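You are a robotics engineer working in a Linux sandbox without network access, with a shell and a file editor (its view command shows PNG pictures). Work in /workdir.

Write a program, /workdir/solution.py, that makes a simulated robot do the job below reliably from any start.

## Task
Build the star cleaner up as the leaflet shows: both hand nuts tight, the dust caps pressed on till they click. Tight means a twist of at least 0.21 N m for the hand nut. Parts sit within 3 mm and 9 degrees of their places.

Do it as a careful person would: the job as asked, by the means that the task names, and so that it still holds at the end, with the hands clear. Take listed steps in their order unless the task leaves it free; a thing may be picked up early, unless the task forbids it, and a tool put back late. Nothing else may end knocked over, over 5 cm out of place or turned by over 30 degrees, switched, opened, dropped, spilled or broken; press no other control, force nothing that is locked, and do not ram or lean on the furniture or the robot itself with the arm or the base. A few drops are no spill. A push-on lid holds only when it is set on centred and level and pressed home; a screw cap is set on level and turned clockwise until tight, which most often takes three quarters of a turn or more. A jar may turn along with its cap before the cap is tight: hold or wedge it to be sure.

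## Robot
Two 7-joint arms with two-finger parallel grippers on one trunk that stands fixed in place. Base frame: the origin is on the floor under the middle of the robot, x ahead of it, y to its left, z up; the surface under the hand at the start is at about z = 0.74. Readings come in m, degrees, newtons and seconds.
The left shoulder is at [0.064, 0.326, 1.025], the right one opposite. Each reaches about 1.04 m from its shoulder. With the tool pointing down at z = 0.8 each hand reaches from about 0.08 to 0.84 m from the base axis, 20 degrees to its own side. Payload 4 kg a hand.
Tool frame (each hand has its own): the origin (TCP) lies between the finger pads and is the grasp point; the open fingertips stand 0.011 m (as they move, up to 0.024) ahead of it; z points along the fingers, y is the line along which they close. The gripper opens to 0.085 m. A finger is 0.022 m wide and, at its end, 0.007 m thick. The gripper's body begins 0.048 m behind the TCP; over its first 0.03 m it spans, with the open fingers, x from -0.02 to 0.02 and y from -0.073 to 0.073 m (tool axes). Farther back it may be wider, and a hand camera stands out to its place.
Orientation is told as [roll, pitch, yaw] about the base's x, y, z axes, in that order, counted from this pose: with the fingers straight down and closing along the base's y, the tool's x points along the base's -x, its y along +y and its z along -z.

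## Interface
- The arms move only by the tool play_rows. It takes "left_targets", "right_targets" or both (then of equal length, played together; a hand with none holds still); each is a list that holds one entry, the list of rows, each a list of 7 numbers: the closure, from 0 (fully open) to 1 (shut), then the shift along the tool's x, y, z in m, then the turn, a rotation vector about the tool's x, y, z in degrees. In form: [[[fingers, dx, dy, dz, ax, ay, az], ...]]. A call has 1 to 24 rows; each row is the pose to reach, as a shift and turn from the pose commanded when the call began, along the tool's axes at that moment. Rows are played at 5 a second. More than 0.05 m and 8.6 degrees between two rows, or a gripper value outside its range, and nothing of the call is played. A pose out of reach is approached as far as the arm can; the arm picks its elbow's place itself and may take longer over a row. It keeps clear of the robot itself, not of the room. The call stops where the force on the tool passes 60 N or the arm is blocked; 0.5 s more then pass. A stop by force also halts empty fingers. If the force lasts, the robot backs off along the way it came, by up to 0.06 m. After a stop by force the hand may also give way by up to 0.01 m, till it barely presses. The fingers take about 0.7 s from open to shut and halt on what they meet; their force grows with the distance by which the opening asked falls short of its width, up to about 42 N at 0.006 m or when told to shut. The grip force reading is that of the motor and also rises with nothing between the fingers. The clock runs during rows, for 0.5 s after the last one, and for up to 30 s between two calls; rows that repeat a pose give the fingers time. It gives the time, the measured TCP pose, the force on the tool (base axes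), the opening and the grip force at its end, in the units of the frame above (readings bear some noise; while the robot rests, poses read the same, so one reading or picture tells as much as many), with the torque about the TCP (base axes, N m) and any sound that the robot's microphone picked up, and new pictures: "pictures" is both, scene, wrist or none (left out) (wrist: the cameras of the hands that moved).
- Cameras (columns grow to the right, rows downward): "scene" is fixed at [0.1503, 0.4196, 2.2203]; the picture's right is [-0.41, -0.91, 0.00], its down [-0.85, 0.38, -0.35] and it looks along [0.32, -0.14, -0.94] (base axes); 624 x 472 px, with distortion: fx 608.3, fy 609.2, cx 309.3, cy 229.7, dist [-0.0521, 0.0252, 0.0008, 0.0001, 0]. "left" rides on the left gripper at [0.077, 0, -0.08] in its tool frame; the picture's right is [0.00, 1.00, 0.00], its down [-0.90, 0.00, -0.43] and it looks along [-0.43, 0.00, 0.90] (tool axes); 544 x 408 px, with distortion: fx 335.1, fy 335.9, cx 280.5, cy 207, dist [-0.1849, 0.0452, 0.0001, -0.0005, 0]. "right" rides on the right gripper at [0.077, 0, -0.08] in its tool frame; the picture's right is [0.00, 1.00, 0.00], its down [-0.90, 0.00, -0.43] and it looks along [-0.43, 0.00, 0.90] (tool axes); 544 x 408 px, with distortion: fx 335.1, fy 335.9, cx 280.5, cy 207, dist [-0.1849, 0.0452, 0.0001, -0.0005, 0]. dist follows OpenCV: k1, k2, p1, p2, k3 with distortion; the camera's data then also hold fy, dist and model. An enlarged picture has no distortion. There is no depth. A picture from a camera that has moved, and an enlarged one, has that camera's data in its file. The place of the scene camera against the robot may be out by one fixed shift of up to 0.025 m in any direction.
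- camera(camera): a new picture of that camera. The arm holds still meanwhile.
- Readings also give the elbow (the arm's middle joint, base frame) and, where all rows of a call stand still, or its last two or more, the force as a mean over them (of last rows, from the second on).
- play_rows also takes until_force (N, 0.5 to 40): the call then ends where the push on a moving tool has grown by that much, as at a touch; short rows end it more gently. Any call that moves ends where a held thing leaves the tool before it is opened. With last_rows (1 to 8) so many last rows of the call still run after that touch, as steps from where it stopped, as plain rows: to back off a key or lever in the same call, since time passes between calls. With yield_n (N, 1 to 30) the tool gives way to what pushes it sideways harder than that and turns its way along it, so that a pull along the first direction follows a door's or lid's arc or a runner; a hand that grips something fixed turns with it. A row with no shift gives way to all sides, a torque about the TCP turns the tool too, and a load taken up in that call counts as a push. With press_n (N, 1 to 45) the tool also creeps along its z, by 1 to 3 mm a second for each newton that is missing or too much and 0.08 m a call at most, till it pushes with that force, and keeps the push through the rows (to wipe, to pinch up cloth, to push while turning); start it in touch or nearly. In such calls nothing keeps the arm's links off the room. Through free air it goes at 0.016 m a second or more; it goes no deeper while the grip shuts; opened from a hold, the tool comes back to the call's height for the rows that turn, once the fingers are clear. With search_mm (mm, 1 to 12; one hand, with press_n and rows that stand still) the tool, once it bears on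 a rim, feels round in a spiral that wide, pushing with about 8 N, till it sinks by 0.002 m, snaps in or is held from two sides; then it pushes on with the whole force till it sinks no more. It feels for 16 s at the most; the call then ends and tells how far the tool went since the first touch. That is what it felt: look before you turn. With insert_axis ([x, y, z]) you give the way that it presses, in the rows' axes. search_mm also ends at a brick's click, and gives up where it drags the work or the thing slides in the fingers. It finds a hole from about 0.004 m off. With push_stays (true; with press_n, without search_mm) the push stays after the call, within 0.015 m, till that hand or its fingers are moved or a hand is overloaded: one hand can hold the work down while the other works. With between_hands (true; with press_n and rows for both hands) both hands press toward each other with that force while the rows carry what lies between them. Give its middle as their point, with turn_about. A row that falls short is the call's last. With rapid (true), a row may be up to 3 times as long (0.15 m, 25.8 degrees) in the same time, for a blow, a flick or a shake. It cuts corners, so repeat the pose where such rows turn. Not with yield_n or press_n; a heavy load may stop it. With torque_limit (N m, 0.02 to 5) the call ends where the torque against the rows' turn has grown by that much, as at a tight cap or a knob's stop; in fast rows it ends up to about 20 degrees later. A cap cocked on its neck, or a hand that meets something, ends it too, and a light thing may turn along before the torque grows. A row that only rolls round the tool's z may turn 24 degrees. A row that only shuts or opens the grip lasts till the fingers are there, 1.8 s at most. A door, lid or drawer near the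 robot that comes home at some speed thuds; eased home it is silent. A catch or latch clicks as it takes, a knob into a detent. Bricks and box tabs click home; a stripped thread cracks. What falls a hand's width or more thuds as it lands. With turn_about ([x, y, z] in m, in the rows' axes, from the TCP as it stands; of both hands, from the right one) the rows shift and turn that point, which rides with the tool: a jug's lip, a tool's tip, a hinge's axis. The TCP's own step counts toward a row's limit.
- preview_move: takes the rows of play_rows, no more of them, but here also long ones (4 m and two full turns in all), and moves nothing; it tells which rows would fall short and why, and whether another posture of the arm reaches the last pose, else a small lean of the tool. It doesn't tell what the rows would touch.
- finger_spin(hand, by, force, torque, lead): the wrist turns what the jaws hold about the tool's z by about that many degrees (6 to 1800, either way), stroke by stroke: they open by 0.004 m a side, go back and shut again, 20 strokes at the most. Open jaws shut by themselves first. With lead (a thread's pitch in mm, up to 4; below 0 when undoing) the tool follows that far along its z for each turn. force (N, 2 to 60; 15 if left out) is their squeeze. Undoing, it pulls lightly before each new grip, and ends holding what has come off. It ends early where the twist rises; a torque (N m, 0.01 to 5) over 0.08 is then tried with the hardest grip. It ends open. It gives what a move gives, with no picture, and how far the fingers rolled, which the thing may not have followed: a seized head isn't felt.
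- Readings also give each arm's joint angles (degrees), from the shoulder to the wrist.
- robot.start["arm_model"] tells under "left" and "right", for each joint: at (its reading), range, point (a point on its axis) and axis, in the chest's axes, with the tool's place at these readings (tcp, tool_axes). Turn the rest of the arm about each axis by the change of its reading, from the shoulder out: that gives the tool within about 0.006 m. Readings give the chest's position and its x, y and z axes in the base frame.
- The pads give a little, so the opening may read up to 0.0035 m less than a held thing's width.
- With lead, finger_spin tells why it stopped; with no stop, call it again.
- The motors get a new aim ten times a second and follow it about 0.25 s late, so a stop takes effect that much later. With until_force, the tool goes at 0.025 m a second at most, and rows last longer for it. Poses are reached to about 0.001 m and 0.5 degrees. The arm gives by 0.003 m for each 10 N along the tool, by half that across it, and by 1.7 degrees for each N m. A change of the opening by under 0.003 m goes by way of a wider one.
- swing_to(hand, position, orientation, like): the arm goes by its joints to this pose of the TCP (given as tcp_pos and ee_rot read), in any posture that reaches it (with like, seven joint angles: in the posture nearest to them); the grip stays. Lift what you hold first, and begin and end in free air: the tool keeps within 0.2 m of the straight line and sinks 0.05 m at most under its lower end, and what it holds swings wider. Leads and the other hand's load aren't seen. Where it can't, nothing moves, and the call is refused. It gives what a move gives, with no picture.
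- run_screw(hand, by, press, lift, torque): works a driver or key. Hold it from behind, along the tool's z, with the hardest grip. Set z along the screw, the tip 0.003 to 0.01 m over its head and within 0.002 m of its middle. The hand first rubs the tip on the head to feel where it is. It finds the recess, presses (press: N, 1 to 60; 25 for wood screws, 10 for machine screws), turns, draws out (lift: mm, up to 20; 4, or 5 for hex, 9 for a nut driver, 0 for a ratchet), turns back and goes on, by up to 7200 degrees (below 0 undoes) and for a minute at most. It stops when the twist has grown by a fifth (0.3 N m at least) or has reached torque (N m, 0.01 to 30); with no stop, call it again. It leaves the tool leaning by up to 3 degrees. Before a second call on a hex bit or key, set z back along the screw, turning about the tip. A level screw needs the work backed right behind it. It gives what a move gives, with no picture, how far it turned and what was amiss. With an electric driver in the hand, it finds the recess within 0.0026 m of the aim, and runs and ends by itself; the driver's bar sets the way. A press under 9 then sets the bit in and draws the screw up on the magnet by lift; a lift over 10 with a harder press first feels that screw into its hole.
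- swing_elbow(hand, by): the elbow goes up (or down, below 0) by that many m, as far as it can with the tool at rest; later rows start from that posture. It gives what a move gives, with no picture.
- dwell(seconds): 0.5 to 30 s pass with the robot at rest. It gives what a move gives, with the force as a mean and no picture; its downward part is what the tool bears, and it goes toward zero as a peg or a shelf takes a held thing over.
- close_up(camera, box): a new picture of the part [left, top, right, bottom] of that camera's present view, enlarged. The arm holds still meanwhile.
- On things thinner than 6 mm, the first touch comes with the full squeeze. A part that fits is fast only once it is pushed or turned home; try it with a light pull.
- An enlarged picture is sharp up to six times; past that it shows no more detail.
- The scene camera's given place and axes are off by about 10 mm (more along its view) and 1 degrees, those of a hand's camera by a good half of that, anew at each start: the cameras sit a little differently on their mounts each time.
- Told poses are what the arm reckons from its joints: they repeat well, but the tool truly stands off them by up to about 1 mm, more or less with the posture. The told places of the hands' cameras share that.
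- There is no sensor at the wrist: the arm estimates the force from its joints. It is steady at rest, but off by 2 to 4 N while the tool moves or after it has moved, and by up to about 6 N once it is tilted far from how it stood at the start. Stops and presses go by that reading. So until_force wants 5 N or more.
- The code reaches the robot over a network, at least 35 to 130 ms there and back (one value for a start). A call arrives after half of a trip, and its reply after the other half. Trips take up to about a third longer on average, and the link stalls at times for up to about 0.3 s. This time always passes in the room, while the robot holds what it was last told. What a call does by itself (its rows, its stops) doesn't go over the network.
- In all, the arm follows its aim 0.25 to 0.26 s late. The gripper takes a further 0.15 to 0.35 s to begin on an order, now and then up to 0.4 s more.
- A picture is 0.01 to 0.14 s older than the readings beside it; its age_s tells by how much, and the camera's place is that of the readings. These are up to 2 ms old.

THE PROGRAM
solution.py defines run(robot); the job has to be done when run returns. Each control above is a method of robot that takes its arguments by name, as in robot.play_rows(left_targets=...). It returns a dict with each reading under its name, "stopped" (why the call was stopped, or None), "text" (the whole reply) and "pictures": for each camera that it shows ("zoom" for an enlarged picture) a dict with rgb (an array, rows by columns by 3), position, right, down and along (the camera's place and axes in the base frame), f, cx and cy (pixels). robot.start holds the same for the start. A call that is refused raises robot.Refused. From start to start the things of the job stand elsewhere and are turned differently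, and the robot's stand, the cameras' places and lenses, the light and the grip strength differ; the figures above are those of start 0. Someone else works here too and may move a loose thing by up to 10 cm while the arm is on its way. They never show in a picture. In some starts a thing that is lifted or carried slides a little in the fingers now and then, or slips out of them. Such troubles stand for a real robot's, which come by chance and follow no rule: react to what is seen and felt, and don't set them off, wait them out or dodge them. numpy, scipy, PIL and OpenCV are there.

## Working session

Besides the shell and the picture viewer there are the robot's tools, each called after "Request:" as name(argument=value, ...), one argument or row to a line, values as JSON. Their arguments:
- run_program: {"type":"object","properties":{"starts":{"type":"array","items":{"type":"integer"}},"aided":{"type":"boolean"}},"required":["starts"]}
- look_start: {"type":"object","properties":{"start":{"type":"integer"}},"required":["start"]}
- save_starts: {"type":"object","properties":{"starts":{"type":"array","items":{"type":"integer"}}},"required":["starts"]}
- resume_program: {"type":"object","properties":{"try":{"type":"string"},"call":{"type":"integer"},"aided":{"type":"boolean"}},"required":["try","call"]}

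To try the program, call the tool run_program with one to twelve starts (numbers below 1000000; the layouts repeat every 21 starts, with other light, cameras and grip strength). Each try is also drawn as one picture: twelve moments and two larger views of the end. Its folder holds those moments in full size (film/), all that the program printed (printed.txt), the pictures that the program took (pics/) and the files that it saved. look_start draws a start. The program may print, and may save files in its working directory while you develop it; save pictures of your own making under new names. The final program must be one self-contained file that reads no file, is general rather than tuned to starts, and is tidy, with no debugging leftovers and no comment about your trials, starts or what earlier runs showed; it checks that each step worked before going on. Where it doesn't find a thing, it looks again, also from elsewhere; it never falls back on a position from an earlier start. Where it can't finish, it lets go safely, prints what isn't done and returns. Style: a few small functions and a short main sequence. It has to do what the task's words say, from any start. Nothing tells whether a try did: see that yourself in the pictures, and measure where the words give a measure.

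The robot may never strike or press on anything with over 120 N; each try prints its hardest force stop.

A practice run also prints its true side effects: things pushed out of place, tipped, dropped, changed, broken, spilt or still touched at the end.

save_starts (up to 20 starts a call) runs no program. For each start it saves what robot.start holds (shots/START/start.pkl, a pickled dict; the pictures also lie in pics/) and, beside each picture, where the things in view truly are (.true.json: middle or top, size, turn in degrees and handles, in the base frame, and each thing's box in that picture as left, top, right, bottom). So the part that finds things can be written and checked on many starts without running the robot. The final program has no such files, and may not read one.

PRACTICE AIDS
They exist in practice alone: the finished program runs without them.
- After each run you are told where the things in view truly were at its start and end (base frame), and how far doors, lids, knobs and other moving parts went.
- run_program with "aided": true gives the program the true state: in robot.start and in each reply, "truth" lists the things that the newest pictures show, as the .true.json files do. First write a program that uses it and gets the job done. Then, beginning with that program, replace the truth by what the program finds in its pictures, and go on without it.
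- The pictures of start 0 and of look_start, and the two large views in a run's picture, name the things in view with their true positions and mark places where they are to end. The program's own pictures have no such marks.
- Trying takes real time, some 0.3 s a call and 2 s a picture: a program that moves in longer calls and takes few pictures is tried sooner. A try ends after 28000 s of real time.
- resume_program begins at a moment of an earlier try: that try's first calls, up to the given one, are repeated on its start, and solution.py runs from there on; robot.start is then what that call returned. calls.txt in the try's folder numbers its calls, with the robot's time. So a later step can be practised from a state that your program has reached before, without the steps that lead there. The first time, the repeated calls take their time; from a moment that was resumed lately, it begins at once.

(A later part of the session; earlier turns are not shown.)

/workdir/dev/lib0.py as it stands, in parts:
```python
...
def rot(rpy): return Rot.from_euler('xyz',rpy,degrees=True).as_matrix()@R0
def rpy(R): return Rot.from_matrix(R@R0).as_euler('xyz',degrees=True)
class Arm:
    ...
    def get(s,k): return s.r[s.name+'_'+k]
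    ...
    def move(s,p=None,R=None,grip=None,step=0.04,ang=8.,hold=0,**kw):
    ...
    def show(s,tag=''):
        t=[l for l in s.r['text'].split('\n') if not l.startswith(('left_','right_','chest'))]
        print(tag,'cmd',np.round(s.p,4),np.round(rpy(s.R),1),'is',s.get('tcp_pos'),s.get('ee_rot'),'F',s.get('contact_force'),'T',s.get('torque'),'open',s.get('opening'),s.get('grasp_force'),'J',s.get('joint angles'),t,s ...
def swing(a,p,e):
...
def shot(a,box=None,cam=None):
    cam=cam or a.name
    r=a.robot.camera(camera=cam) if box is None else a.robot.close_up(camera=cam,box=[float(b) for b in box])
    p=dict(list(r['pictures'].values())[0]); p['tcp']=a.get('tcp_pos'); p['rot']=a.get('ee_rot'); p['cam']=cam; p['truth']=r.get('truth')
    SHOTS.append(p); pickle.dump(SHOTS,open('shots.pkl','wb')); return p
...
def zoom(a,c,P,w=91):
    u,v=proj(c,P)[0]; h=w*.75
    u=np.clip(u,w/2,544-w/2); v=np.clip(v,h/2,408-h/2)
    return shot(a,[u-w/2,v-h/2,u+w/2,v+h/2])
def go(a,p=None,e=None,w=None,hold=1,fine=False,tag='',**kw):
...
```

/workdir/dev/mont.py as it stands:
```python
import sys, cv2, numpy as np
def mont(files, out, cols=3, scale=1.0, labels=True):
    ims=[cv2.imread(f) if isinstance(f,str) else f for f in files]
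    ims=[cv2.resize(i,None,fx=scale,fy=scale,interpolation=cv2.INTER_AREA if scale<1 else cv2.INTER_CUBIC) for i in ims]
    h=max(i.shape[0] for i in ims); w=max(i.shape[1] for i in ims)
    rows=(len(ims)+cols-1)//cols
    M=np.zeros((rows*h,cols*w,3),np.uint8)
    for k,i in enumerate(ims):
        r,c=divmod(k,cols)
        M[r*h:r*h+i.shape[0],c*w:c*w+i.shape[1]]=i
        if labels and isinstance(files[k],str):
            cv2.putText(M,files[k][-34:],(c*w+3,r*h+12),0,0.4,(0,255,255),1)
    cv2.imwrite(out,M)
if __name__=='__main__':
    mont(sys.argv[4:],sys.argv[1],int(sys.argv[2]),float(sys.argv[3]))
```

```bash
cd /workdir; cat > dev/last.sh <<'EOF'
#!/bin/bash
# montage of the pictures of a run: last.sh run cols scale [from] [count]
cd /workdir; R=$(ls -d runs/$1*|tail -1); python3 dev/mont.py dev/m1.png $2 $3 $(ls $R/pics/*.png | grep -v /000_ | tail -n +${4:-1} | head -${5:-24})
EOF
chmod +x dev/last.sh; dev/last.sh 005 5 0.65; grep -v "^\[{" runs/005_start0/printed.txt | cut -c1-330 | sed 's/"left joints.*//'
```

```text
swing cmd [ 0.3503 -0.3998  1.0997] [-1.000e-01  0.000e+00 -1.798e+02] is [0.3503, -0.3998, 1.0997] [-0.1, 0.0, -179.8] F [1.7, 0.3, -1.3] T [-0.02, 0.25, -0.04] open 0.0851 0.1 J [-20.2, -1.7, -6.1, 98.3, -0.3, 83.4, 14.4] ['t: 7.2'] None
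swing cmd [0.464  0.0729 0.8498] [-0.   0.2 99. ] is [0.464, 0.0729, 0.8498] [0.0, 0.2, 99.0] F [-0.5, 1.4, -0.9] T [0.07, -0.29, 0.1] open 0.0851 0.0 J [14.8, 38.8, -27.6, 95.5, 21.8, 51.0, 30.0] ['t: 13.2'] None
 cmd [0.464 0.073 0.762] [ 0.  0. 99.] is [0.4647, 0.0732, 0.7617] [0.2, 0.0, 98.9] F [-2.4, 1.3, -1.6] T [-0.06, -0.6, 0.05] open 0.0752 0.0 J [17.7, 47.2, -22.8, 98.8, 26.3, 39.5, 26.5] ['t: 15.5', 
grip cmd [0.4647 0.0732 0.7617] [ 0.2  0.  98.9] is [0.4648, 0.0729, 0.7628] [0.0, 0.2, 98.9] F [-2.0, 1.5, 0.4] T [-0.07, -0.52, 0.02] open 0.0584 40.6 J [17.8, 47.0, -22.7, 99.0, 26.4, 39.2, 26.3] ['t: 17.7', 
lift cmd [0.464 0.073 0.93 ] [ 0.   0.2 98.9] is [0.4632, 0.0732, 0.9295] [0.0, 0.2, 99.0] F [0.3, 1.2, -1.1] T [-0.09, -0.23, 0.12] open 0.0584 40.5 J [13.1, 32.4, -30.1, 89.7, 17.5, 62.4, 33.5] ['t: 19.5', 
 cmd [0.6747 0.1127 0.92  ] [ 0.  0. 90.] is [0.6742, 0.1135, 0.9199] [0.2, 0.1, 90.2] F [0.7, 1.4, -1.8] T [-0.08, -0.01, 0.0] open 0.0584 40.8 J [10.7, 56.6, -27.4, 42.9, 22.5, 84.3, 60.8] ['t: 22.5', 
ins cmd [0.6747 0.1127 0.846 ] [ 0.  0. 90.] is [0.6743, 0.1128, 0.8456] [0.0, -0.2, 89.9] F [-4.0, 3.0, -0.2] T [-0.04, -0.04, 0.09] open 0.0584 40.3 J [10.1, 59.7, -26.2, 50.4, 23.5, 74.1, 59.3] ['t: 26.3', 
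t: 26.3
left_tcp_pos: [0.6743, 0.1128, 0.8456]
left_ee_rot: [0.0, -0.2, 89.9]
left_contact_force: [-4.0, 3.0, -0.2]
left_torque: [-0.04, -0.04, 0.09]
left_opening: 0.0584
left_grasp_force: 40.3
left_joint angles: [10.1, 59.7, -26.2, 50.4, 23.5, 74.1, 59.3]
left_elbow: [0.4171, 0.2721, 1.2389]
right_tcp_pos: [0.3497, -0.4004, 1.1]
right_ee_rot: [-0.1, 0.0, -179.7]
right_contact_force: [1.0, 0.2, -1.8]
right_torque: [0.08, 0.1, 0.05]
right_opening: 0.0851
right_grasp_force: 0.1
right_joint angles: [-20.2, -1.7, -6.0, 98.3, -0.3, 83.4, 14.5]
right_elbow: [0.0452, -0.3301, 1.445]
left joints allow a turn about the tool's z of: [130.0, -260.0]
chest position: [0.0, -0.0, 1.025]
chest axes: [[1.0, 0.0, 0.0001], [0.0, 1.0, 0.0], [-0.0001, 0.0, 1.0]]
rel cmd [0.6743 0.1128 0.8456] [ 0.  -0.2 89.9] is [0.6752, 0.1124, 0.8465] [-0.5, 0.0, 89.9] F [-0.2, 0.4, -1.2] T [0.07, 0.03, 0.06] open 0.0697 0.2 J [10.0, 59.4, -26.3, 51.0, 23.6, 73.3, 59.1] ['t: 28.1', 
 cmd [0.6747 0.1127 0.93  ] [-0.5  0.  89.9] is [0.6746, 0.1119, 0.9301] [-0.5, 0.1, 89.8] F [0.1, 1.7, -1.8] T [-0.16, -0.1, 0.0] open 0.0697 0.1 J [11.1, 55.7, -26.7, 42.7, 22.0, 84.6, 61.2] ['t: 29.5', 
 cmd [0.576 0.024 0.93 ] [ 0.  0. 90.] is [0.5763, 0.0249, 0.9291] [-0.1, -0.2, 89.8] F [-0.2, 0.8, -0.9] T [0.0, -0.23, 0.08] open 0.0497 0.0 J [18.0, 48.1, -29.0, 59.9, 22.0, 76.9, 46.6] ['t: 31.1', 
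 cmd [0.576 0.024 0.766] [ 0.  0. 90.] is [0.5763, 0.0244, 0.7663] [0.2, 0.3, 90.3] F [-1.4, 0.7, -0.5] T [0.03, -0.31, 0.06] open 0.0497 0.1 J [18.3, 58.7, -25.3, 70.1, 25.4, 56.6, 42.9] ['t: 33.8', 
grip cmd [0.5763 0.0244 0.7663] [ 0.2  0.3 90.3] is [0.5763, 0.0244, 0.7663] [0.2, 0.3, 90.3] F [-0.6, 0.9, -0.5] T [0.02, -0.19, 0.03] open 0.0299 41.6 J [18.3, 58.7, -25.3, 70.1, 25.4, 56.7, 42.9] ['t: 35.8', 
lift cmd [0.576 0.024 0.93 ] [ 0.2  0.3 90.3] is [0.5758, 0.0229, 0.9299] [0.2, 0.3, 90.3] F [-0.8, 1.3, -1.6] T [-0.04, -0.23, 0.23] open 0.0299 41.8 J [18.3, 48.0, -28.2, 59.6, 20.8, 76.8, 46.8] ['t: 37.6', 
 cmd [0.6747 0.0467 0.925 ] [ 0.  0. 90.] is [0.6747, 0.0473, 0.9266] [-0.3, 0.1, 89.9] F [-0.7, 1.5, -1.4] T [-0.21, -0.19, 0.09] open 0.0299 42.0 J [18.7, 61.0, -25.7, 31.1, 22.4, 90.2, 58.4] ['t: 39.9', 
ins cmd [0.6747 0.0467 0.846 ] [ 0.  0. 90.] is [0.6742, 0.0464, 0.8452] [-0.2, 0.0, 89.9] F [-1.4, 3.5, -3.0] T [-0.09, -0.34, 0.07] open 0.0299 41.7 J [16.8, 64.0, -27.3, 40.9, 24.9, 78.8, 55.4] ['t: 43.9', 
rel cmd [0.6742 0.0464 0.8452] [-0.2  0.  89.9] is [0.6748, 0.0461, 0.8454] [0.1, -0.1, 90.3] F [-1.0, 1.6, -0.5] T [-0.16, -0.36, 0.13] open 0.0449 0.1 J [17.0, 64.3, -27.2, 39.9, 24.8, 79.6, 55.3] ['t: 45.9', 
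 cmd [0.6747 0.0467 0.93  ] [ 0.1 -0.1 90.3] is [0.6748, 0.0463, 0.93] [0.1, -0.1, 90.3] F [0.3, 1.4, -1.4] T [-0.04, -0.11, 0.11] open 0.0449 0.1 J [18.9, 61.7, -27.0, 29.2, 23.6, 91.9, 58.0] ['t: 47.3', 
48.73857235908508
```

View /workdir/dev/m1.png

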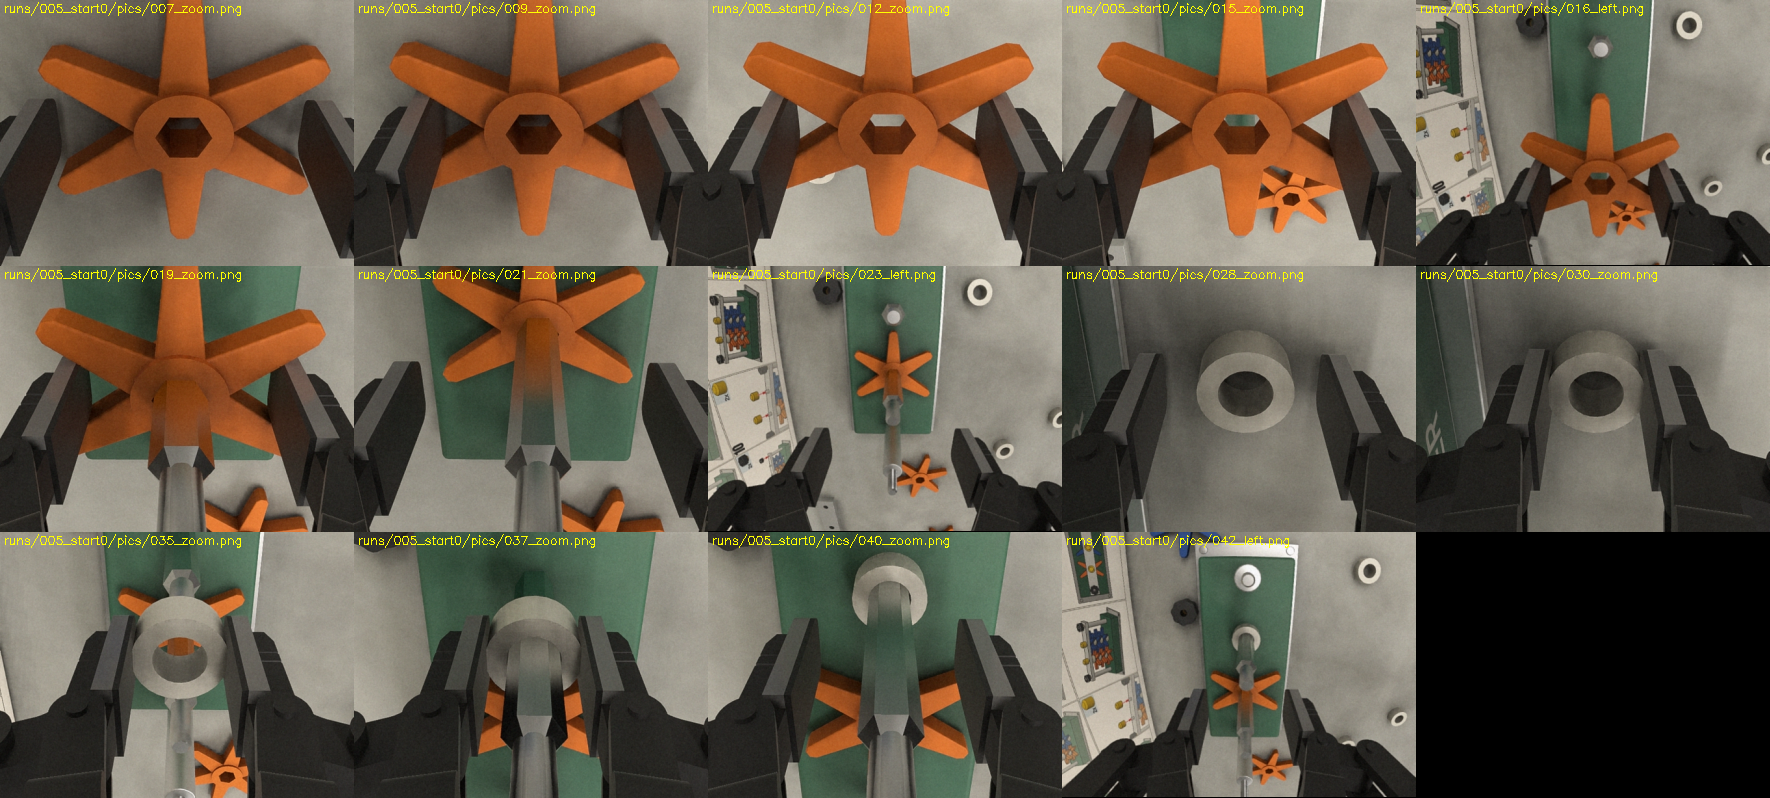

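```bash
cd /workdir; cat dev/lib0.py > solution.py; cat >> solution.py <<'EOF'
def run(robot):
    L=Arm(robot,'left'); Rr=Arm(robot,'right')
    swing(Rr,[0.35,-0.4,1.1],[0,0,180])
    swing(L,[0.62,0.1,0.95],[0,0,90])
    L.p=np.array([0.62,0.1,0.95]); L.R=rot([0,0,90])
    def rep(tag):
        print(tag,'t',L.r['t'],'err mm',np.round((np.array(L.get('tcp_pos'))-L.p)*1e3,1),'deg',np.round(Rot.from_matrix(rot(L.get('ee_rot'))@L.R.T).as_rotvec(degrees=True),2),L.get('contact_force'),L.get('joint angles'))
    rep('swing')
    for k in range(3): L.r=robot.dwell(seconds=0.5); rep('dwell')
    L.move(); rep('zero')
    L.move([0.67,0.11,0.93]); rep('big')
    for k in range(3): L.r=robot.dwell(seconds=0.5); rep('dwell')
    for k in range(2): L.move(); rep('zero')
    for k in range(6): L.move(L.p+[0.0003,0,0]); rep('+.3x')
    for k in range(6): L.move(L.p-[0.0003,0,0]); rep('-.3x')
    for k in range(4): L.move(L.p+[0,0.001,0]); rep('+1y')
    for k in range(4): L.move(L.p-[0,0.001,0]); rep('-1y')
    for k in range(3):
        L.move(L.p+[0,0,0.02],hold=2); rep('up')
        L.move(L.p-[0,0,0.02],hold=2); rep('down')
    for k in range(5): L.move(L.p-[0,0,0.004]); rep('-4z')
    for k in range(3):
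        L.move(L.p+[0,0,0.03],hold=0); rep('up')
        L.move(L.p-[0,0,0.03],step=0.005,hold=0); rep('slow down')
    try: print(robot.preview_move(left_targets=[[[0,0,0.3,0,0,0,0]]])['text'])
    except Exception as e: print(e)
    print(robot.preview_move(left_targets=[[[0,0,-0.3,0,0,0,0]]]))
    print(robot.preview_move(left_targets=[[[0,0,0,0,0,0,170]]])['text'])
EOF
```

```text
(no output)
```

Request:
run_program(
  starts=[0],
)

```text
start 0: the program ran to its end; ended at 56 s after 52 calls; force stops 0; side effects: none; picture: runs/006_start0/film.png
truly, at the start (base frame, m): orange star wheel middle [0.463, 0.073, 0.747], turned 159.0 degrees; spacer ring middle [0.635, -0.112, 0.747], turned 141.0 degrees; blue star wheel middle [0.704, -0.299, 0.747], turned 157.0 degrees; spacer ring middle [0.496, 0.249, 0.747], turned 98.0 degrees; orange star wheel middle [0.628, 0.305, 0.747], turned 17.0 degrees; spacer ring middle [0.412, 0.192, 0.747], turned 22.0 degrees; blue star wheel middle [0.741, -0.084, 0.747], turned 23.0 degrees; spacer ring middle [0.575, 0.024, 0.747], turned -41.0 degrees; orange star wheel middle [0.566, 0.496, 0.747], turned 8.0 degrees; spacer ring middle [0.738, -0.189, 0.747], turned -17.0 degrees; blue star wheel middle [0.57, -0.341, 0.747], turned -158.0 degrees; spacer ring middle [0.527, -0.031, 0.747], turned 83.0 degrees; bridge bar middle [0.797, 0.485, 0.746], turned -89.0 degrees; hand nut middle [0.748, 0.024, 0.749], turned -96.0 degrees; dust cap middle [0.676, -0.192, 0.749], turned -104.0 degrees; hand nut middle [0.593, -0.216, 0.749], turned 67.0 degrees
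truly, at the end (base frame, m): orange star wheel middle [0.463, 0.073, 0.747], turned 159.0 degrees; spacer ring middle [0.635, -0.112, 0.747], turned 141.0 degrees; blue star wheel middle [0.704, -0.299, 0.747], turned 157.0 degrees; spacer ring middle [0.496, 0.249, 0.747], turned 98.0 degrees; orange star wheel middle [0.628, 0.305, 0.747], turned 17.0 degrees; spacer ring middle [0.412, 0.192, 0.747], turned 22.0 degrees; blue star wheel middle [0.741, -0.084, 0.747], turned 23.0 degrees; spacer ring middle [0.575, 0.024, 0.747], turned -41.0 degrees; orange star wheel middle [0.566, 0.496, 0.747], turned 8.0 degrees; spacer ring middle [0.738, -0.189, 0.747], turned -17.0 degrees; blue star wheel middle [0.57, -0.341, 0.747], turned -158.0 degrees; spacer ring middle [0.527, -0.031, 0.747], turned 83.0 degrees; bridge bar middle [0.797, 0.485, 0.746], turned -89.0 degrees; dust cap middle [0.676, -0.192, 0.749], turned -104.0 degrees; hand nut middle [0.593, -0.216, 0.749], turned 67.0 degrees; dust cap middle [0.82, -0.225, 0.749], turned 149.0 degrees
  -0.2] deg [ 0.1 -0.1  0.1] [-1.1, 2.0, -1.5] [21.3, 52.6, 4.7, 41.2, -3.6, 86.3, 71.7]
down t 39.4 err mm [ 0.1 -0.1  0.1] deg [0.1 0.  0.1] [0.4, 1.3, -1.1] [21.3, 53.0, 4.6, 43.9, -3.5, 83.2, 71.7]
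up t 40.5 err mm [-0.1 -0.1 -0.2] deg [ 0.1 -0.1  0.1] [0.1, 1.1, -1.5] [21.2, 52.6, 4.5, 41.2, -3.4, 86.3, 71.6]
down t 41.7 err mm [ 0.1  0.2 -0.1] deg [0.1 0.  0.1] [-0.5, 0.7, -0.7] [21.2, 53.0, 4.3, 44.0, -3.3, 83.1, 71.7]
up t 42.8 err mm [-0.3  0.2  0.2] deg [ 0.1 -0.1  0.1] [-0.8, 1.1, -1.2] [21.2, 52.6, 4.3, 41.2, -3.2, 86.3, 71.5]
down t 44.0 err mm [-0.2  0.1 -0.1] deg [0.2 0.  0.1] [-0.3, 1.4, -1.4] [21.2, 53.0, 4.1, 44.1, -3.1, 83.0, 71.6]
-4z t 44.7 err mm [-0.4  0.2  0. ] deg [0.1 0.  0.1] [-0.4, 2.1, -0.3] [21.2, 53.1, 4.0, 44.6, -3.1, 82.4, 71.6]
-4z t 45.5 err mm [-0.2  0.1  0. ] deg [0.2 0.  0.1] [-0.5, 1.5, 0.5] [21.2, 53.2, 4.0, 45.1, -3.1, 81.8, 71.6]
-4z t 46.2 err mm [ 0.   0.2 -0.1] deg [0.2 0.  0.1] [1.0, 1.4, -0.9] [21.2, 53.3, 4.0, 45.6, -3.1, 81.2, 71.6]
-4z t 47.0 err mm [-0.2  0.4 -0.5] deg [0.2 0.  0.1] [-1.8, 0.9, -1.2] [21.2, 53.5, 3.9, 46.1, -3.1, 80.6, 71.6]
-4z t 47.7 err mm [-0.2  0.4  0.1] deg [0.2 0.  0.1] [-0.9, 1.3, -0.8] [21.2, 53.5, 3.9, 46.5, -3.0, 80.1, 71.6]
up t 48.4 err mm [-0.4  0.6 -0.3] deg [ 0.2 -0.1  0.1] [-0.3, 0.8, -1.4] [21.0, 52.7, 3.8, 42.9, -2.9, 84.5, 71.4]
slow down t 50.5 err mm [-0.4 -0.1 -0.4] deg [0.2 0.  0.1] [-0.3, 1.9, -1.2] [21.1, 53.6, 3.6, 46.5, -2.7, 80.0, 71.4]
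up t 51.4 err mm [0.3 0.2 0.7] deg [ 0.1 -0.1  0.1] [0.3, 1.8, -1.3] [20.9, 52.8, 3.4, 42.5, -2.6, 84.7, 71.3]
slow down t 53.4 err mm [-0.1  0.2 -0.1] deg [0.2 0.  0.1] [-0.7, 1.7, -1.3] [20.9, 53.6, 3.2, 46.4, -2.5, 80.1, 71.3]
up t 54.1 err mm [-0.3  0.   0.2] deg [ 0.1 -0.1  0.1] [-1.0, 2.2, -1.9] [20.8, 52.7, 3.1, 42.7, -2.3, 84.6, 71.2]
slow down t 56.1 err mm [-0.6  0.2  0.3] deg [0.2 0.  0.1] [-0.1, 1.2, -1.9] [20.8, 53.5, 2.8, 46.6, -2.2, 80.0, 71.2]
every row is in reach
{'stopped': None, 'text': 'left hand would fall short: row 1 (row 1: joint 4 at its end (1 is at the shoulder); short by 0.235 m and 0.0 degrees; no clear posture reaches the last pose from here)', 'left hand would fall short': 'row 1 (row 1: joint 4 at its end (1 is at the shoulder); short by 0.235 m and 0.0 degrees; no clear posture reaches the last pose from here)', 'pictures': {}}
left hand would fall short: row 1 (row 1: joint 7 at its end (1 is at the shoulder); short by 0.001 m and 37.0 degrees; another posture of the arm reaches the last pose)
```

```bash
cd /workdir; cat runs/006*/printed.txt | cut -c1-700
```

```text
swing cmd [ 0.3503 -0.3998  1.0997] [-1.000e-01  0.000e+00 -1.798e+02] is [0.3503, -0.3998, 1.0997] [-0.1, 0.0, -179.8] F [1.7, 0.3, -1.3] T [-0.02, 0.25, -0.04] open 0.0851 0.1 J [-20.2, -1.7, -6.1, 98.3, -0.3, 83.4, 14.4] ['t: 7.2'] None
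swing cmd [0.6196 0.0999 0.9494] [ 0.  -0.1 90.2] is [0.6196, 0.0999, 0.9494] [0.0, -0.1, 90.2] F [-0.4, 0.0, -1.7] T [0.15, -0.07, 0.22] open 0.0851 0.0 J [24.5, 45.0, 5.1, 56.7, -3.5, 78.5, 69.7] ['t: 12.7'] None
swing t 12.7 err mm [-0.4 -0.1 -0.6] deg [0.1 0.  0.2] [-0.4, 0.0, -1.7] [24.5, 45.0, 5.1, 56.7, -3.5, 78.5, 69.7]
dwell t 13.7 err mm [-0.3 -0.1  0.1] deg [ 0.1 -0.1  0.1] [-0.5, 0.9, -1.2] [24.5, 44.9, 5.1, 56.8, -3.5, 78.5, 69.7]
dwell t 14.8 err mm [-0.4 -0.1  0. ] deg [0.1 0.  0.1] [1.2, 0.5, -0.5] [24.5, 44.9, 5.1, 56.8, -3.5, 78.5, 69.7]
dwell t 15.8 err mm [-0.4 -0.1  0. ] deg [0.1 0.  0.1] [-0.1, 1.2, -0.8] [24.5, 44.9, 5.1, 56.8, -3.5, 78.5, 69.7]
zero t 16.6 err mm [-0.3 -0.1  0. ] deg [ 0.1 -0.1  0.1] [0.0, 0.6, -1.0] [24.5, 44.9, 5.1, 56.8, -3.5, 78.5, 69.7]
big t 17.5 err mm [-0.1  0.   0.1] deg [0.1 0.1 0.1] [-1.2, 0.6, -0.7] [21.4, 53.1, 4.8, 43.7, -3.8, 83.4, 71.9]
dwell t 18.6 err mm [-0.1  0.1  0.2] deg [ 0.1 -0.1  0.1] [-0.9, 1.2, -2.0] [21.4, 53.0, 4.9, 44.0, -3.8, 83.1, 71.9]
dwell t 19.6 err mm [-0.1  0.1  0.2] deg [ 0.1 -0.1  0.1] [0.0, 1.3, -1.4] [21.4, 53.0, 4.9, 44.0, -3.8, 83.1, 71.9]
dwell t 20.6 err mm [-0.1  0.1  0.2] deg [ 0.1 -0.1  0.1] [-0.5, 1.8, -1.9] [21.4, 53.0, 4.9, 44.0, -3.8, 83.1, 71.9]
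zero t 21.4 err mm [-0.1  0.1  0.2] deg [ 0.1 -0.1  0.1] [-0.8, 1.5, -1.2] [21.4, 53.0, 4.9, 44.0, -3.8, 83.1, 71.9]
zero t 22.1 err mm [-0.1  0.1  0.2] deg [ 0.1 -0.1  0.1] [-0.7, 1.1, -1.5] [21.4, 53.0, 4.9, 44.0, -3.8, 83.1, 71.9]
+.3x t 22.9 err mm [-0.4  0.1  0.2] deg [ 0.1 -0.1  0.1] [0.0, 1.1, -1.2] [21.4, 53.0, 4.9, 44.0, -3.8, 83.1, 71.9]
+.3x t 23.6 err mm [ 0.2 -0.4  0.4] deg [0.1 0.  0.1] [-0.3, 2.3, -1.9] [21.4, 53.2, 4.9, 43.6, -3.8, 83.4, 71.8]
+.3x t 24.4 err mm [-0.1 -0.4  0.2] deg [0.1 0.  0.1] [-0.2, 2.2, -1.8] [21.4, 53.2, 4.9, 43.6, -3.8, 83.3, 71.8]
+.3x t 25.1 err mm [-0.4 -0.4  0.3] deg [ 0.1 -0.1  0.1] [-0.1, 2.0, -1.0] [21.4, 53.2, 4.9, 43.6, -3.8, 83.3, 71.8]
+.3x t 25.9 err mm [-0.4  0.1  0.3] deg [ 0.1 -0.1  0.1] [-0.8, 2.4, -1.6] [21.4, 53.2, 4.9, 43.6, -3.8, 83.4, 71.9]
+.3x t 26.6 err mm [0.3 0.5 0.3] deg [0.2 0.  0.1] [-1.0, 0.8, -1.3] [21.3, 53.4, 4.9, 43.1, -3.8, 83.6, 71.9]
-.3x t 27.4 err mm [0.7 0.4 0.3] deg [0.1 0.  0.1] [-0.2, 0.3, -1.2] [21.3, 53.4, 4.9, 43.1, -3.8, 83.6, 71.9]
-.3x t 28.1 err mm [-0.4 -0.5  0.5] deg [ 0.1 -0.1  0.1] [-0.2, 1.2, -1.1] [21.4, 53.2, 4.9, 43.6, -3.8, 83.3, 71.8]
-.3x t 28.8 err mm [-0.1 -0.3  0.4] deg [0.1 0.  0.1] [-0.7, 1.6, -1.5] [21.4, 53.2, 4.9, 43.6, -3.8, 83.4, 71.8]
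-.3x t 29.6 err mm [ 0.2 -0.3  0.3] deg [0.1 0.  0.1] [0.0, 1.7, -1.7] [21.4, 53.2, 4.9, 43.6, -3.8, 83.4, 71.8]
-.3x t 30.3 err mm [ 0.2 -0.1  0.1] deg [ 0.1 -0.1  0.1] [0.7, 3.4, -1.6] [21.4, 53.0, 4.9, 44.0, -3.7, 83.1, 71.9]
-.3x t 31.1 err mm [ 0.4 -0.1 -0.3] deg [0.1 0.  0.1] [-0.4, 2.0, -1.7] [21.4, 53.1, 4.9, 43.9, -3.8, 83.2, 71.9]
+1y t 31.8 err mm [-0.3  0.5 -0.4] deg [0.1 0.  0.1] [-0.2, 2.1, -0.7] [21.3, 52.9, 4.8, 44.3, -3.7, 82.9, 72.0]
+1y t 32.5 err mm [0.2 0.4 0.1] deg [ 0.1 -0.1  0.1] [-0.1, 0.7, -1.2] [21.2, 52.9, 4.8, 44.2, -3.7, 83.0, 72.0]
+1y t 33.4 err mm [ 0.2 -0.7 -0.1] deg [0.1 0.  0.1] [0.3, 0.7, -0.7] [21.2, 52.9, 4.8, 44.2, -3.7, 83.0, 72.0]
+1y t 34.1 err mm [-0.5 -0.3 -0.1] deg [0.1 0.  0.1] [-0.8, 1.8, -0.1] [21.1, 52.7, 4.8, 44.6, -3.7, 82.8, 72.2]
-1y t 34.9 err mm [-0.5  0.6 -0.1] deg [ 0.1 -0.1  0.1] [-0.5, 1.5, -0.5] [21.1, 52.7, 4.8, 44.6, -3.7, 82.8, 72.1]
-1y t 35.6 err mm [ 0.   0.3 -0.1] deg [ 0.1 -0.1  0.1] [0.4, 0.9, -1.4] [21.2, 52.9, 4.8, 44.2, -3.7, 83.0, 72.0]
-1y t 36.4 err mm [-0.3  0.1 -0.2] deg [0.2 0.  0.1] [-1.7, 2.4, -0.1] [21.3, 52.9, 4.8, 44.3, -3.7, 82.9, 71.9]
-1y t 37.1 err mm [ 0.2 -0.3  0. ] deg [ 0.1 -0.1  0.1] [-0.9, 2.1, -0.9] [21.4, 53.0, 4.8, 43.9, -3.7, 83.2, 71.8]
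up t 38.2 err mm [-0.1  0.  -0.2] deg [ 0.1 -0.1  0.1] [-1.1, 2.0, -1.5] [21.3, 52.6, 4.7, 41.2, -3.6, 86.3, 71.7]
down t 39.4 err mm [ 0.1 -0.1  0.1] deg [0.1 0.  0.1] [0.4, 1.3, -1.1] [21.3, 53.0, 4.6, 43.9, -3.5, 83.2, 71.7]
up t 40.5 err mm [-0.1 -0.1 -0.2] deg [ 0.1 -0.1  0.1] [0.1, 1.1, -1.5] [21.2, 52.6, 4.5, 41.2, -3.4, 86.3, 71.6]
down t 41.7 err mm [ 0.1  0.2 -0.1] deg [0.1 0.  0.1] [-0.5, 0.7, -0.7] [21.2, 53.0, 4.3, 44.0, -3.3, 83.1, 71.7]
up t 42.8 err mm [-0.3  0.2  0.2] deg [ 0.1 -0.1  0.1] [-0.8, 1.1, -1.2] [21.2, 52.6, 4.3, 41.2, -3.2, 86.3, 71.5]
down t 44.0 err mm [-0.2  0.1 -0.1] deg [0.2 0.  0.1] [-0.3, 1.4, -1.4] [21.2, 53.0, 4.1, 44.1, -3.1, 83.0, 71.6]
-4z t 44.7 err mm [-0.4  0.2  0. ] deg [0.1 0.  0.1] [-0.4, 2.1, -0.3] [21.2, 53.1, 4.0, 44.6, -3.1, 82.4, 71.6]
-4z t 45.5 err mm [-0.2  0.1  0. ] deg [0.2 0.  0.1] [-0.5, 1.5, 0.5] [21.2, 53.2, 4.0, 45.1, -3.1, 81.8, 71.6]
-4z t 46.2 err mm [ 0.   0.2 -0.1] deg [0.2 0.  0.1] [1.0, 1.4, -0.9] [21.2, 53.3, 4.0, 45.6, -3.1, 81.2, 71.6]
-4z t 47.0 err mm [-0.2  0.4 -0.5] deg [0.2 0.  0.1] [-1.8, 0.9, -1.2] [21.2, 53.5, 3.9, 46.1, -3.1, 80.6, 71.6]
-4z t 47.7 err mm [-0.2  0.4  0.1] deg [0.2 0.  0.1] [-0.9, 1.3, -0.8] [21.2, 53.5, 3.9, 46.5, -3.0, 80.1, 71.6]
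up t 48.4 err mm [-0.4  0.6 -0.3] deg [ 0.2 -0.1  0.1] [-0.3, 0.8, -1.4] [21.0, 52.7, 3.8, 42.9, -2.9, 84.5, 71.4]
slow down t 50.5 err mm [-0.4 -0.1 -0.4] deg [0.2 0.  0.1] [-0.3, 1.9, -1.2] [21.1, 53.6, 3.6, 46.5, -2.7, 80.0, 71.4]
up t 51.4 err mm [0.3 0.2 0.7] deg [ 0.1 -0.1  0.1] [0.3, 1.8, -1.3] [20.9, 52.8, 3.4, 42.5, -2.6, 84.7, 71.3]
slow down t 53.4 err mm [-0.1  0.2 -0.1] deg [0.2 0.  0.1] [-0.7, 1.7, -1.3] [20.9, 53.6, 3.2, 46.4, -2.5, 80.1, 71.3]
up t 54.1 err mm [-0.3  0.   0.2] deg [ 0.1 -0.1  0.1] [-1.0, 2.2, -1.9] [20.8, 52.7, 3.1, 42.7, -2.3, 84.6, 71.2]
slow down t 56.1 err mm [-0.6  0.2  0.3] deg [0.2 0.  0.1] [-0.1, 1.2, -1.9] [20.8, 53.5, 2.8, 46.6, -2.2, 80.0, 71.2]
every row is in reach
{'stopped': None, 'text': 'left hand would fall short: row 1 (row 1: joint 4 at its end (1 is at the shoulder); short by 0.235 m and 0.0 degrees; no clear posture reaches the last pose from here)', 'left hand would fall short': 'row 1 (row 1: joint 4 at its end (1 is at the shoulder); short by 0.235 m and 0.0 degrees; no clear posture reaches the last pose from here)', 'pictures': {}}
left hand would fall short: row 1 (row 1: joint 7 at its end (1 is at the shoulder); short by 0.001 m and 37.0 degrees; another posture of the arm reaches the last pose)
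```

```bash
cd /workdir; python3 - <<'EOF'
s=open('dev/lib0.py').read()
s=s[:s.index('def go(')]+'''def go(a,p=None,e=None,w=None,hold=1,tag='',**kw):
    p=a.p if p is None else np.array(p,float); R=a.R if e is None else rot(e)
    g=None if w is None else float(np.clip(1-w/0.0855,0,1))
    a.move(p,R,g,hold=hold,**kw)
    a.show(tag); return a.r
def hand(L): 
    return shot(L,[140,170,420,380])
def truth(a,name):
    return [t for t in a.robot.camera(camera='scene')['truth'] if t['name']==name]
'''
s=s.replace("t=[l for l in s.r['text'].split('\\n') if not l.startswith(('left_','right_','chest'))]","t=[l for l in s.r['text'].split('\\n') if not l.startswith(('left_','right_','chest')) and 'joints allow' not in l]")
s=s.replace("'cmd',np.round(s.p,4),np.round(rpy(s.R),1),","'cmd',np.round(s.p,4),")
open('dev/lib0.py','w').write(s)
EOF
cat dev/lib0.py > solution.py; cat >> solution.py <<'EOF'
def run(robot):
    L=Arm(robot,'left'); Rr=Arm(robot,'right')
    t=time.time()
    swing(Rr,[0.35,-0.4,1.1],[0,0,180])
    swing(L,[0.80,0.485,0.90],[0,20,180]); c=shot(L); zoom(L,c,[0.797,0.52,0.752],150); zoom(L,c,[0.797,0.58,0.752],150)
    go(L,[0.84,0.485,0.80]); go(L,[0.84,0.485,0.756],until_force=8); shot(L)
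    go(L,[0.73,0.485,0.756],step=0.015,tag='rake'); shot(L)
    go(L,[0.74,0.485,0.80]); go(L,[0.70,0.485,0.86],[0,0,90],w=0.06); shot(L)
    b=truth(L,'bridge bar')[0]; print(b)
    x,y=b['centre'][:2]; yaw=b['yaw']%180
    go(L,[x,y,0.766],[0,0,yaw]); go(L,w=0,hold=3,tag='grip'); shot(L)
    go(L,[x,y,0.93]); go(L,[0.6747,0.08,0.925],[0,0,90]); shot(L)
    go(L,[0.6747,0.08,0.885],until_force=8,tag='ins'); shot(L)
    go(L,w=0.05,hold=2); go(L,[0.6747,0.08,0.95]); shot(L)
    print(truth(L,'bridge bar'))
    go(L,[0.45,0.4,1.05],[0,0,180])
    # nut with right hand -> table -> left hand
    swing(Rr,[0.593,-0.216,0.84],[0,0,180]); c=shot(Rr); zoom(Rr,c,[0.593,-0.216,0.75],100)
    go(Rr,[0.58,-0.216,0.80],[0,-40,180]);  c=shot(Rr); zoom(Rr,c,[0.593,-0.216,0.75],100); zoom(Rr,c,[0.676,-0.192,0.75],100)
    go(Rr,[0.593,-0.216,0.80],[0,0,180],w=0.05); go(Rr,[0.593,-0.216,0.768]); go(Rr,w=0,hold=3,tag='grip'); hand(Rr)
    go(Rr,[0.593,-0.216,0.93]); go(Rr,[0.6747,-0.02,0.925],[0,0,90]); hand(Rr)
    go(Rr,[0.6747,-0.02,0.9],until_force=6,tag='set'); hand(Rr)
    print(time.time()-t)
EOF
```

```text
(no output)
```

Request:
run_program(
  starts=[0],
  aided=true,
)

```text
start 0: the program ran to its end; ended at 60 s after 43 calls; force stops 0; side effects: star nut is still touched; picture: runs/007_start0/film.png
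truly, at the start (base frame, m): orange star wheel middle [0.463, 0.073, 0.747], turned 159.0 degrees; spacer ring middle [0.635, -0.112, 0.747], turned 141.0 degrees; blue star wheel middle [0.704, -0.299, 0.747], turned 157.0 degrees; spacer ring middle [0.496, 0.249, 0.747], turned 98.0 degrees; orange star wheel middle [0.628, 0.305, 0.747], turned 17.0 degrees; spacer ring middle [0.412, 0.192, 0.747], turned 22.0 degrees; blue star wheel middle [0.741, -0.084, 0.747], turned 23.0 degrees; spacer ring middle [0.575, 0.024, 0.747], turned -41.0 degrees; orange star wheel middle [0.566, 0.496, 0.747], turned 8.0 degrees; spacer ring middle [0.738, -0.189, 0.747], turned -17.0 degrees; blue star wheel middle [0.57, -0.341, 0.747], turned -158.0 degrees; spacer ring middle [0.527, -0.031, 0.747], turned 83.0 degrees; bridge bar middle [0.797, 0.485, 0.746], turned -89.0 degrees; hand nut middle [0.748, 0.024, 0.749], turned -96.0 degrees; dust cap middle [0.676, -0.192, 0.749], turned -104.0 degrees; hand nut middle [0.593, -0.216, 0.749], turned 67.0 degrees
truly, at the end (base frame, m): orange star wheel middle [0.463, 0.073, 0.747], turned 159.0 degrees; spacer ring middle [0.635, -0.112, 0.747], turned 141.0 degrees; spacer ring middle [0.496, 0.249, 0.747], turned 98.0 degrees; orange star wheel middle [0.628, 0.305, 0.747], turned 17.0 degrees; spacer ring middle [0.412, 0.192, 0.747], turned 22.0 degrees; blue star wheel middle [0.741, -0.084, 0.747], turned 23.0 degrees; spacer ring middle [0.575, 0.024, 0.747], turned -41.0 degrees; orange star wheel middle [0.566, 0.496, 0.747], turned 8.0 degrees; spacer ring middle [0.738, -0.189, 0.747], turned -17.0 degrees; blue star wheel middle [0.57, -0.341, 0.747], turned -158.0 degrees; spacer ring middle [0.527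, -0.031, 0.747], turned 83.0 degrees; bridge bar middle [0.706, 0.485, 0.746], turned -90.0 degrees; hand nut middle [0.748, 0.024, 0.749], turned -96.0 degrees; dust cap middle [0.676, -0.192, 0.749], turned -104.0 degrees; hand nut middle [0.671, -0.022, 0.9], turned -23.0 degrees; leaflet middle [0.919, 0.105, 0.873], turned -91.0 degrees
3, 12.3, 79.6, 62.4] ['t: 38.7'] None
 cmd [0.6747 0.08   0.95  ] is [0.6744, 0.0799, 0.9505] [-0.3, -0.1, 90.2] F [-0.6, 1.6, -1.0] T [-0.12, -0.19, 0.07] open 0.0504 0.1 J [18.4, 56.5, -14.2, 34.3, 12.0, 89.8, 63.5] ['t: 39.9'] None
[{'name': 'bridge bar', 'centre': [0.706, 0.485, 0.746], 'size': [0.232, 0.032, 0.012], 'yaw': -90.0, 'tilt': 0, 'foot_top_z': [0.74, 0.752]}]
 cmd [0.45 0.4  1.05] is [0.4491, 0.4009, 1.05] [0.0, 0.2, -180.0] F [0.2, 1.3, -1.8] T [0.16, -0.08, 0.16] open 0.0504 0.1 J [-6.4, 12.2, 5.2, 92.0, -1.2, 75.7, 11.7] ['t: 43.1'] None
swing cmd [ 0.5932 -0.2159  0.8395] is [0.5932, -0.2159, 0.8395] [0.1, -0.1, 179.9] F [1.0, 0.1, -0.5] T [-0.16, 0.14, -0.03] open 0.0851 0.0 J [22.7, 44.1, 19.0, 82.4, -15.8, 56.2, 0.0] ['t: 45.9'] None
 cmd [ 0.58  -0.216  0.8  ] is [0.5783, -0.2166, 0.8012] [0.0, -39.1, 180.0] F [1.3, -1.2, -0.9] T [0.02, 0.26, -0.05] open 0.0851 0.0 J [7.8, 80.0, -7.4, 21.0, 0.0, 117.7, -11.6] ['t: 47.9'] None
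 cmd [ 0.593 -0.216  0.8  ] is [0.5911, -0.2163, 0.8009] [-0.1, 0.8, -179.9] F [0.4, 0.7, -0.7] T [-0.11, 0.02, 0.01] open 0.0504 0.2 J [7.4, 46.4, -8.0, 85.1, 7.8, 48.2, -17.8] ['t: 50.4'] None
 cmd [ 0.593 -0.216  0.768] is [0.5919, -0.2164, 0.7688] [-0.1, 0.7, -179.9] F [1.0, 0.2, -0.3] T [-0.06, 0.18, -0.05] open 0.0504 0.1 J [7.6, 49.5, -7.4, 85.8, 8.1, 44.5, -18.1] ['t: 51.3'] None
grip cmd [ 0.593 -0.216  0.768] is [0.5918, -0.2163, 0.7688] [-0.1, 0.8, -179.9] F [0.8, 0.2, -0.4] T [-0.06, 0.17, -0.04] open 0.0292 41.4 J [7.7, 49.4, -7.4, 85.8, 8.1, 44.5, -18.1] ['t: 53.3'] None
 cmd [ 0.593 -0.216  0.93 ] is [0.5892, -0.2169, 0.9314] [-0.2, 0.8, -179.9] F [0.8, 0.2, -1.0] T [-0.08, 0.13, 0.0] open 0.0292 41.2 J [7.0, 36.6, -8.7, 76.8, 5.7, 66.2, -16.1] ['t: 55.1'] None
 cmd [ 0.6747 -0.02    0.925 ] is [0.6709, -0.0207, 0.9271] [-1.2, -0.3, 90.2] F [0.5, -0.5, -1.5] T [0.1, -0.04, -0.12] open 0.0292 42.1 J [29.7, 59.8, 12.3, 30.3, -10.4, 89.3, -113.4] ['t: 58.2'] None
set cmd [ 0.6711 -0.0208  0.9194] is [0.6711, -0.0208, 0.9194] [-1.3, -0.4, 90.3] F [0.3, -0.5, 0.6] T [0.03, 0.04, -0.11] open 0.0292 42.2 J [29.9, 59.6, 12.3, 32.2, -10.4, 87.4, -113.1] ['t: 59.7', "stopped in row 1 (right hand): the force on the tool changed by as much as was asked; the commanded pose now lies on the row's line, as far along as the tool got"] stopped in row 1 (right hand): the force on the tool changed by as much as was asked; the commanded pose now lies on the row's line, as far along as the tool got
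52.980170488357544
```

```bash
cd /workdir; cat runs/007*/printed.txt | cut -c1-400; dev/last.sh 007 5 0.7; tail -3 runs/007*/calls.txt
```

```text
swing cmd [ 0.3503 -0.3998  1.0997] is [0.3503, -0.3998, 1.0997] [-0.1, 0.0, -179.8] F [1.7, 0.3, -1.3] T [-0.02, 0.25, -0.04] open 0.0851 0.1 J [-20.2, -1.7, -6.1, 98.3, -0.3, 83.4, 14.4] ['t: 7.2'] None
swing cmd [0.7995 0.4846 0.8996] is [0.7995, 0.4846, 0.8996] [0.0, 19.9, -180.0] F [1.5, 1.0, 0.1] T [0.06, 0.19, -0.07] open 0.0851 0.0 J [-11.8, 55.5, 5.5, 47.8, -10.9, 57.8, 18.4] ['t: 14.5'] None
 cmd [0.84  0.485 0.8  ] is [0.8404, 0.4851, 0.8002] [0.0, 19.9, -180.0] F [-0.1, 0.6, -1.9] T [0.07, -0.24, -0.06] open 0.0851 0.1 J [-11.5, 68.3, 5.3, 38.1, -11.3, 54.7, 17.6] ['t: 16.2'] None
 cmd [0.84  0.485 0.756] is [0.841, 0.4853, 0.756] [0.0, 19.9, -180.0] F [-0.3, 2.2, -1.7] T [-0.04, -0.02, -0.21] open 0.0851 0.1 J [-11.6, 71.4, 4.9, 39.3, -11.5, 50.3, 18.2] ['t: 18.7'] None
rake cmd [0.73  0.485 0.756] is [0.7305, 0.4854, 0.7567] [0.0, 19.9, -180.0] F [0.7, 1.6, -0.5] T [0.08, -0.02, 0.04] open 0.0851 0.0 J [-15.0, 56.6, 0.8, 75.1, -11.9, 29.7, 24.7] ['t: 21.1'] None
 cmd [0.74  0.485 0.8  ] is [0.7408, 0.4851, 0.8004] [-0.1, 19.9, 180.0] F [0.8, 1.6, -2.3] T [-0.07, 0.0, -0.01] open 0.0851 0.0 J [-14.2, 53.8, 1.9, 71.6, -11.2, 35.9, 23.1] ['t: 22.3'] None
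 cmd [0.7   0.485 0.86 ] is [0.7002, 0.4855, 0.8608] [-0.3, -0.1, 90.1] F [-0.1, 2.7, -2.3] T [-0.17, -0.06, 0.04] open 0.0605 0.1 J [-18.9, 58.3, -15.0, 47.5, 13.2, 75.2, 97.5] ['t: 25.4'] None
{'name': 'bridge bar', 'centre': [0.704, 0.485, 0.746], 'size': [0.232, 0.032, 0.012], 'yaw': -90.0, 'tilt': 0, 'foot_top_z': [0.74, 0.752]}
 cmd [0.704 0.485 0.766] is [0.7046, 0.4858, 0.7662] [-0.2, -0.1, 90.2] F [0.9, 0.8, -1.6] T [-0.09, 0.04, 0.14] open 0.0605 0.1 J [-18.8, 64.9, -14.1, 51.0, 14.1, 65.3, 96.6] ['t: 26.9'] None
grip cmd [0.704 0.485 0.766] is [0.7045, 0.4856, 0.766] [-0.2, -0.1, 90.2] F [0.4, 1.3, 0.5] T [0.24, 0.03, 0.29] open 0.032 41.5 J [-18.8, 64.9, -14.1, 51.0, 14.1, 65.2, 96.5] ['t: 29.3'] None
 cmd [0.7051 0.4848 0.931 ] is [0.7051, 0.4848, 0.931] [-0.2, -0.1, 90.2] F [-0.7, 1.1, -0.2] T [-0.06, -0.35, 0.11] open 0.0 33.8 J [-17.9, 56.8, -15.1, 37.4, 12.7, 86.6, 98.6] ['t: 31.3', 'stopped in row 6 (left hand): the held thing left the tool; the commanded pose is now the measured one'] stopped in row 6 (left hand): the held thing left the tool; the commanded pose is now the measured one
 cmd [0.6747 0.08   0.925 ] is [0.6744, 0.08, 0.9256] [-0.2, -0.1, 90.2] F [-0.8, 0.6, -1.3] T [0.09, -0.08, -0.1] open 0.0 33.2 J [18.0, 56.9, -14.3, 38.2, 12.1, 85.7, 63.0] ['t: 34.4'] None
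ins cmd [0.6747 0.08   0.885 ] is [0.674, 0.0798, 0.8847] [-0.2, -0.1, 90.2] F [-0.9, 0.6, -1.0] T [0.06, -0.44, 0.16] open 0.0 33.9 J [17.6, 58.0, -14.2, 43.3, 12.4, 79.6, 62.4] ['t: 36.9'] None
 cmd [0.6747 0.08   0.885 ] is [0.674, 0.0797, 0.885] [-0.2, -0.1, 90.2] F [-1.4, 2.3, -0.7] T [-0.16, -0.5, 0.18] open 0.0504 0.0 J [17.6, 58.0, -14.2, 43.3, 12.3, 79.6, 62.4] ['t: 38.7'] None
 cmd [0.6747 0.08   0.95  ] is [0.6744, 0.0799, 0.9505] [-0.3, -0.1, 90.2] F [-0.6, 1.6, -1.0] T [-0.12, -0.19, 0.07] open 0.0504 0.1 J [18.4, 56.5, -14.2, 34.3, 12.0, 89.8, 63.5] ['t: 39.9'] None
[{'name': 'bridge bar', 'centre': [0.706, 0.485, 0.746], 'size': [0.232, 0.032, 0.012], 'yaw': -90.0, 'tilt': 0, 'foot_top_z': [0.74, 0.752]}]
 cmd [0.45 0.4  1.05] is [0.4491, 0.4009, 1.05] [0.0, 0.2, -180.0] F [0.2, 1.3, -1.8] T [0.16, -0.08, 0.16] open 0.0504 0.1 J [-6.4, 12.2, 5.2, 92.0, -1.2, 75.7, 11.7] ['t: 43.1'] None
swing cmd [ 0.5932 -0.2159  0.8395] is [0.5932, -0.2159, 0.8395] [0.1, -0.1, 179.9] F [1.0, 0.1, -0.5] T [-0.16, 0.14, -0.03] open 0.0851 0.0 J [22.7, 44.1, 19.0, 82.4, -15.8, 56.2, 0.0] ['t: 45.9'] None
 cmd [ 0.58  -0.216  0.8  ] is [0.5783, -0.2166, 0.8012] [0.0, -39.1, 180.0] F [1.3, -1.2, -0.9] T [0.02, 0.26, -0.05] open 0.0851 0.0 J [7.8, 80.0, -7.4, 21.0, 0.0, 117.7, -11.6] ['t: 47.9'] None
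 cmd [ 0.593 -0.216  0.8  ] is [0.5911, -0.2163, 0.8009] [-0.1, 0.8, -179.9] F [0.4, 0.7, -0.7] T [-0.11, 0.02, 0.01] open 0.0504 0.2 J [7.4, 46.4, -8.0, 85.1, 7.8, 48.2, -17.8] ['t: 50.4'] None
 cmd [ 0.593 -0.216  0.768] is [0.5919, -0.2164, 0.7688] [-0.1, 0.7, -179.9] F [1.0, 0.2, -0.3] T [-0.06, 0.18, -0.05] open 0.0504 0.1 J [7.6, 49.5, -7.4, 85.8, 8.1, 44.5, -18.1] ['t: 51.3'] None
grip cmd [ 0.593 -0.216  0.768] is [0.5918, -0.2163, 0.7688] [-0.1, 0.8, -179.9] F [0.8, 0.2, -0.4] T [-0.06, 0.17, -0.04] open 0.0292 41.4 J [7.7, 49.4, -7.4, 85.8, 8.1, 44.5, -18.1] ['t: 53.3'] None
 cmd [ 0.593 -0.216  0.93 ] is [0.5892, -0.2169, 0.9314] [-0.2, 0.8, -179.9] F [0.8, 0.2, -1.0] T [-0.08, 0.13, 0.0] open 0.0292 41.2 J [7.0, 36.6, -8.7, 76.8, 5.7, 66.2, -16.1] ['t: 55.1'] None
 cmd [ 0.6747 -0.02    0.925 ] is [0.6709, -0.0207, 0.9271] [-1.2, -0.3, 90.2] F [0.5, -0.5, -1.5] T [0.1, -0.04, -0.12] open 0.0292 42.1 J [29.7, 59.8, 12.3, 30.3, -10.4, 89.3, -113.4] ['t: 58.2'] None
set cmd [ 0.6711 -0.0208  0.9194] is [0.6711, -0.0208, 0.9194] [-1.3, -0.4, 90.3] F [0.3, -0.5, 0.6] T [0.03, 0.04, -0.11] open 0.0292 42.2 J [29.9, 59.6, 12.3, 32.2, -10.4, 87.4, -113.1] ['t: 59.7', "stopped in row 1 (right hand): the force on the tool changed by as much as was asked; the commanded pose now lies on the row's line, as far along as the tool got"] stopped in row 1 (right hand): the 
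52.980170488357544
41 58.3 s close_up
42 59.7 s play_rows
43 59.7 s close_up
```

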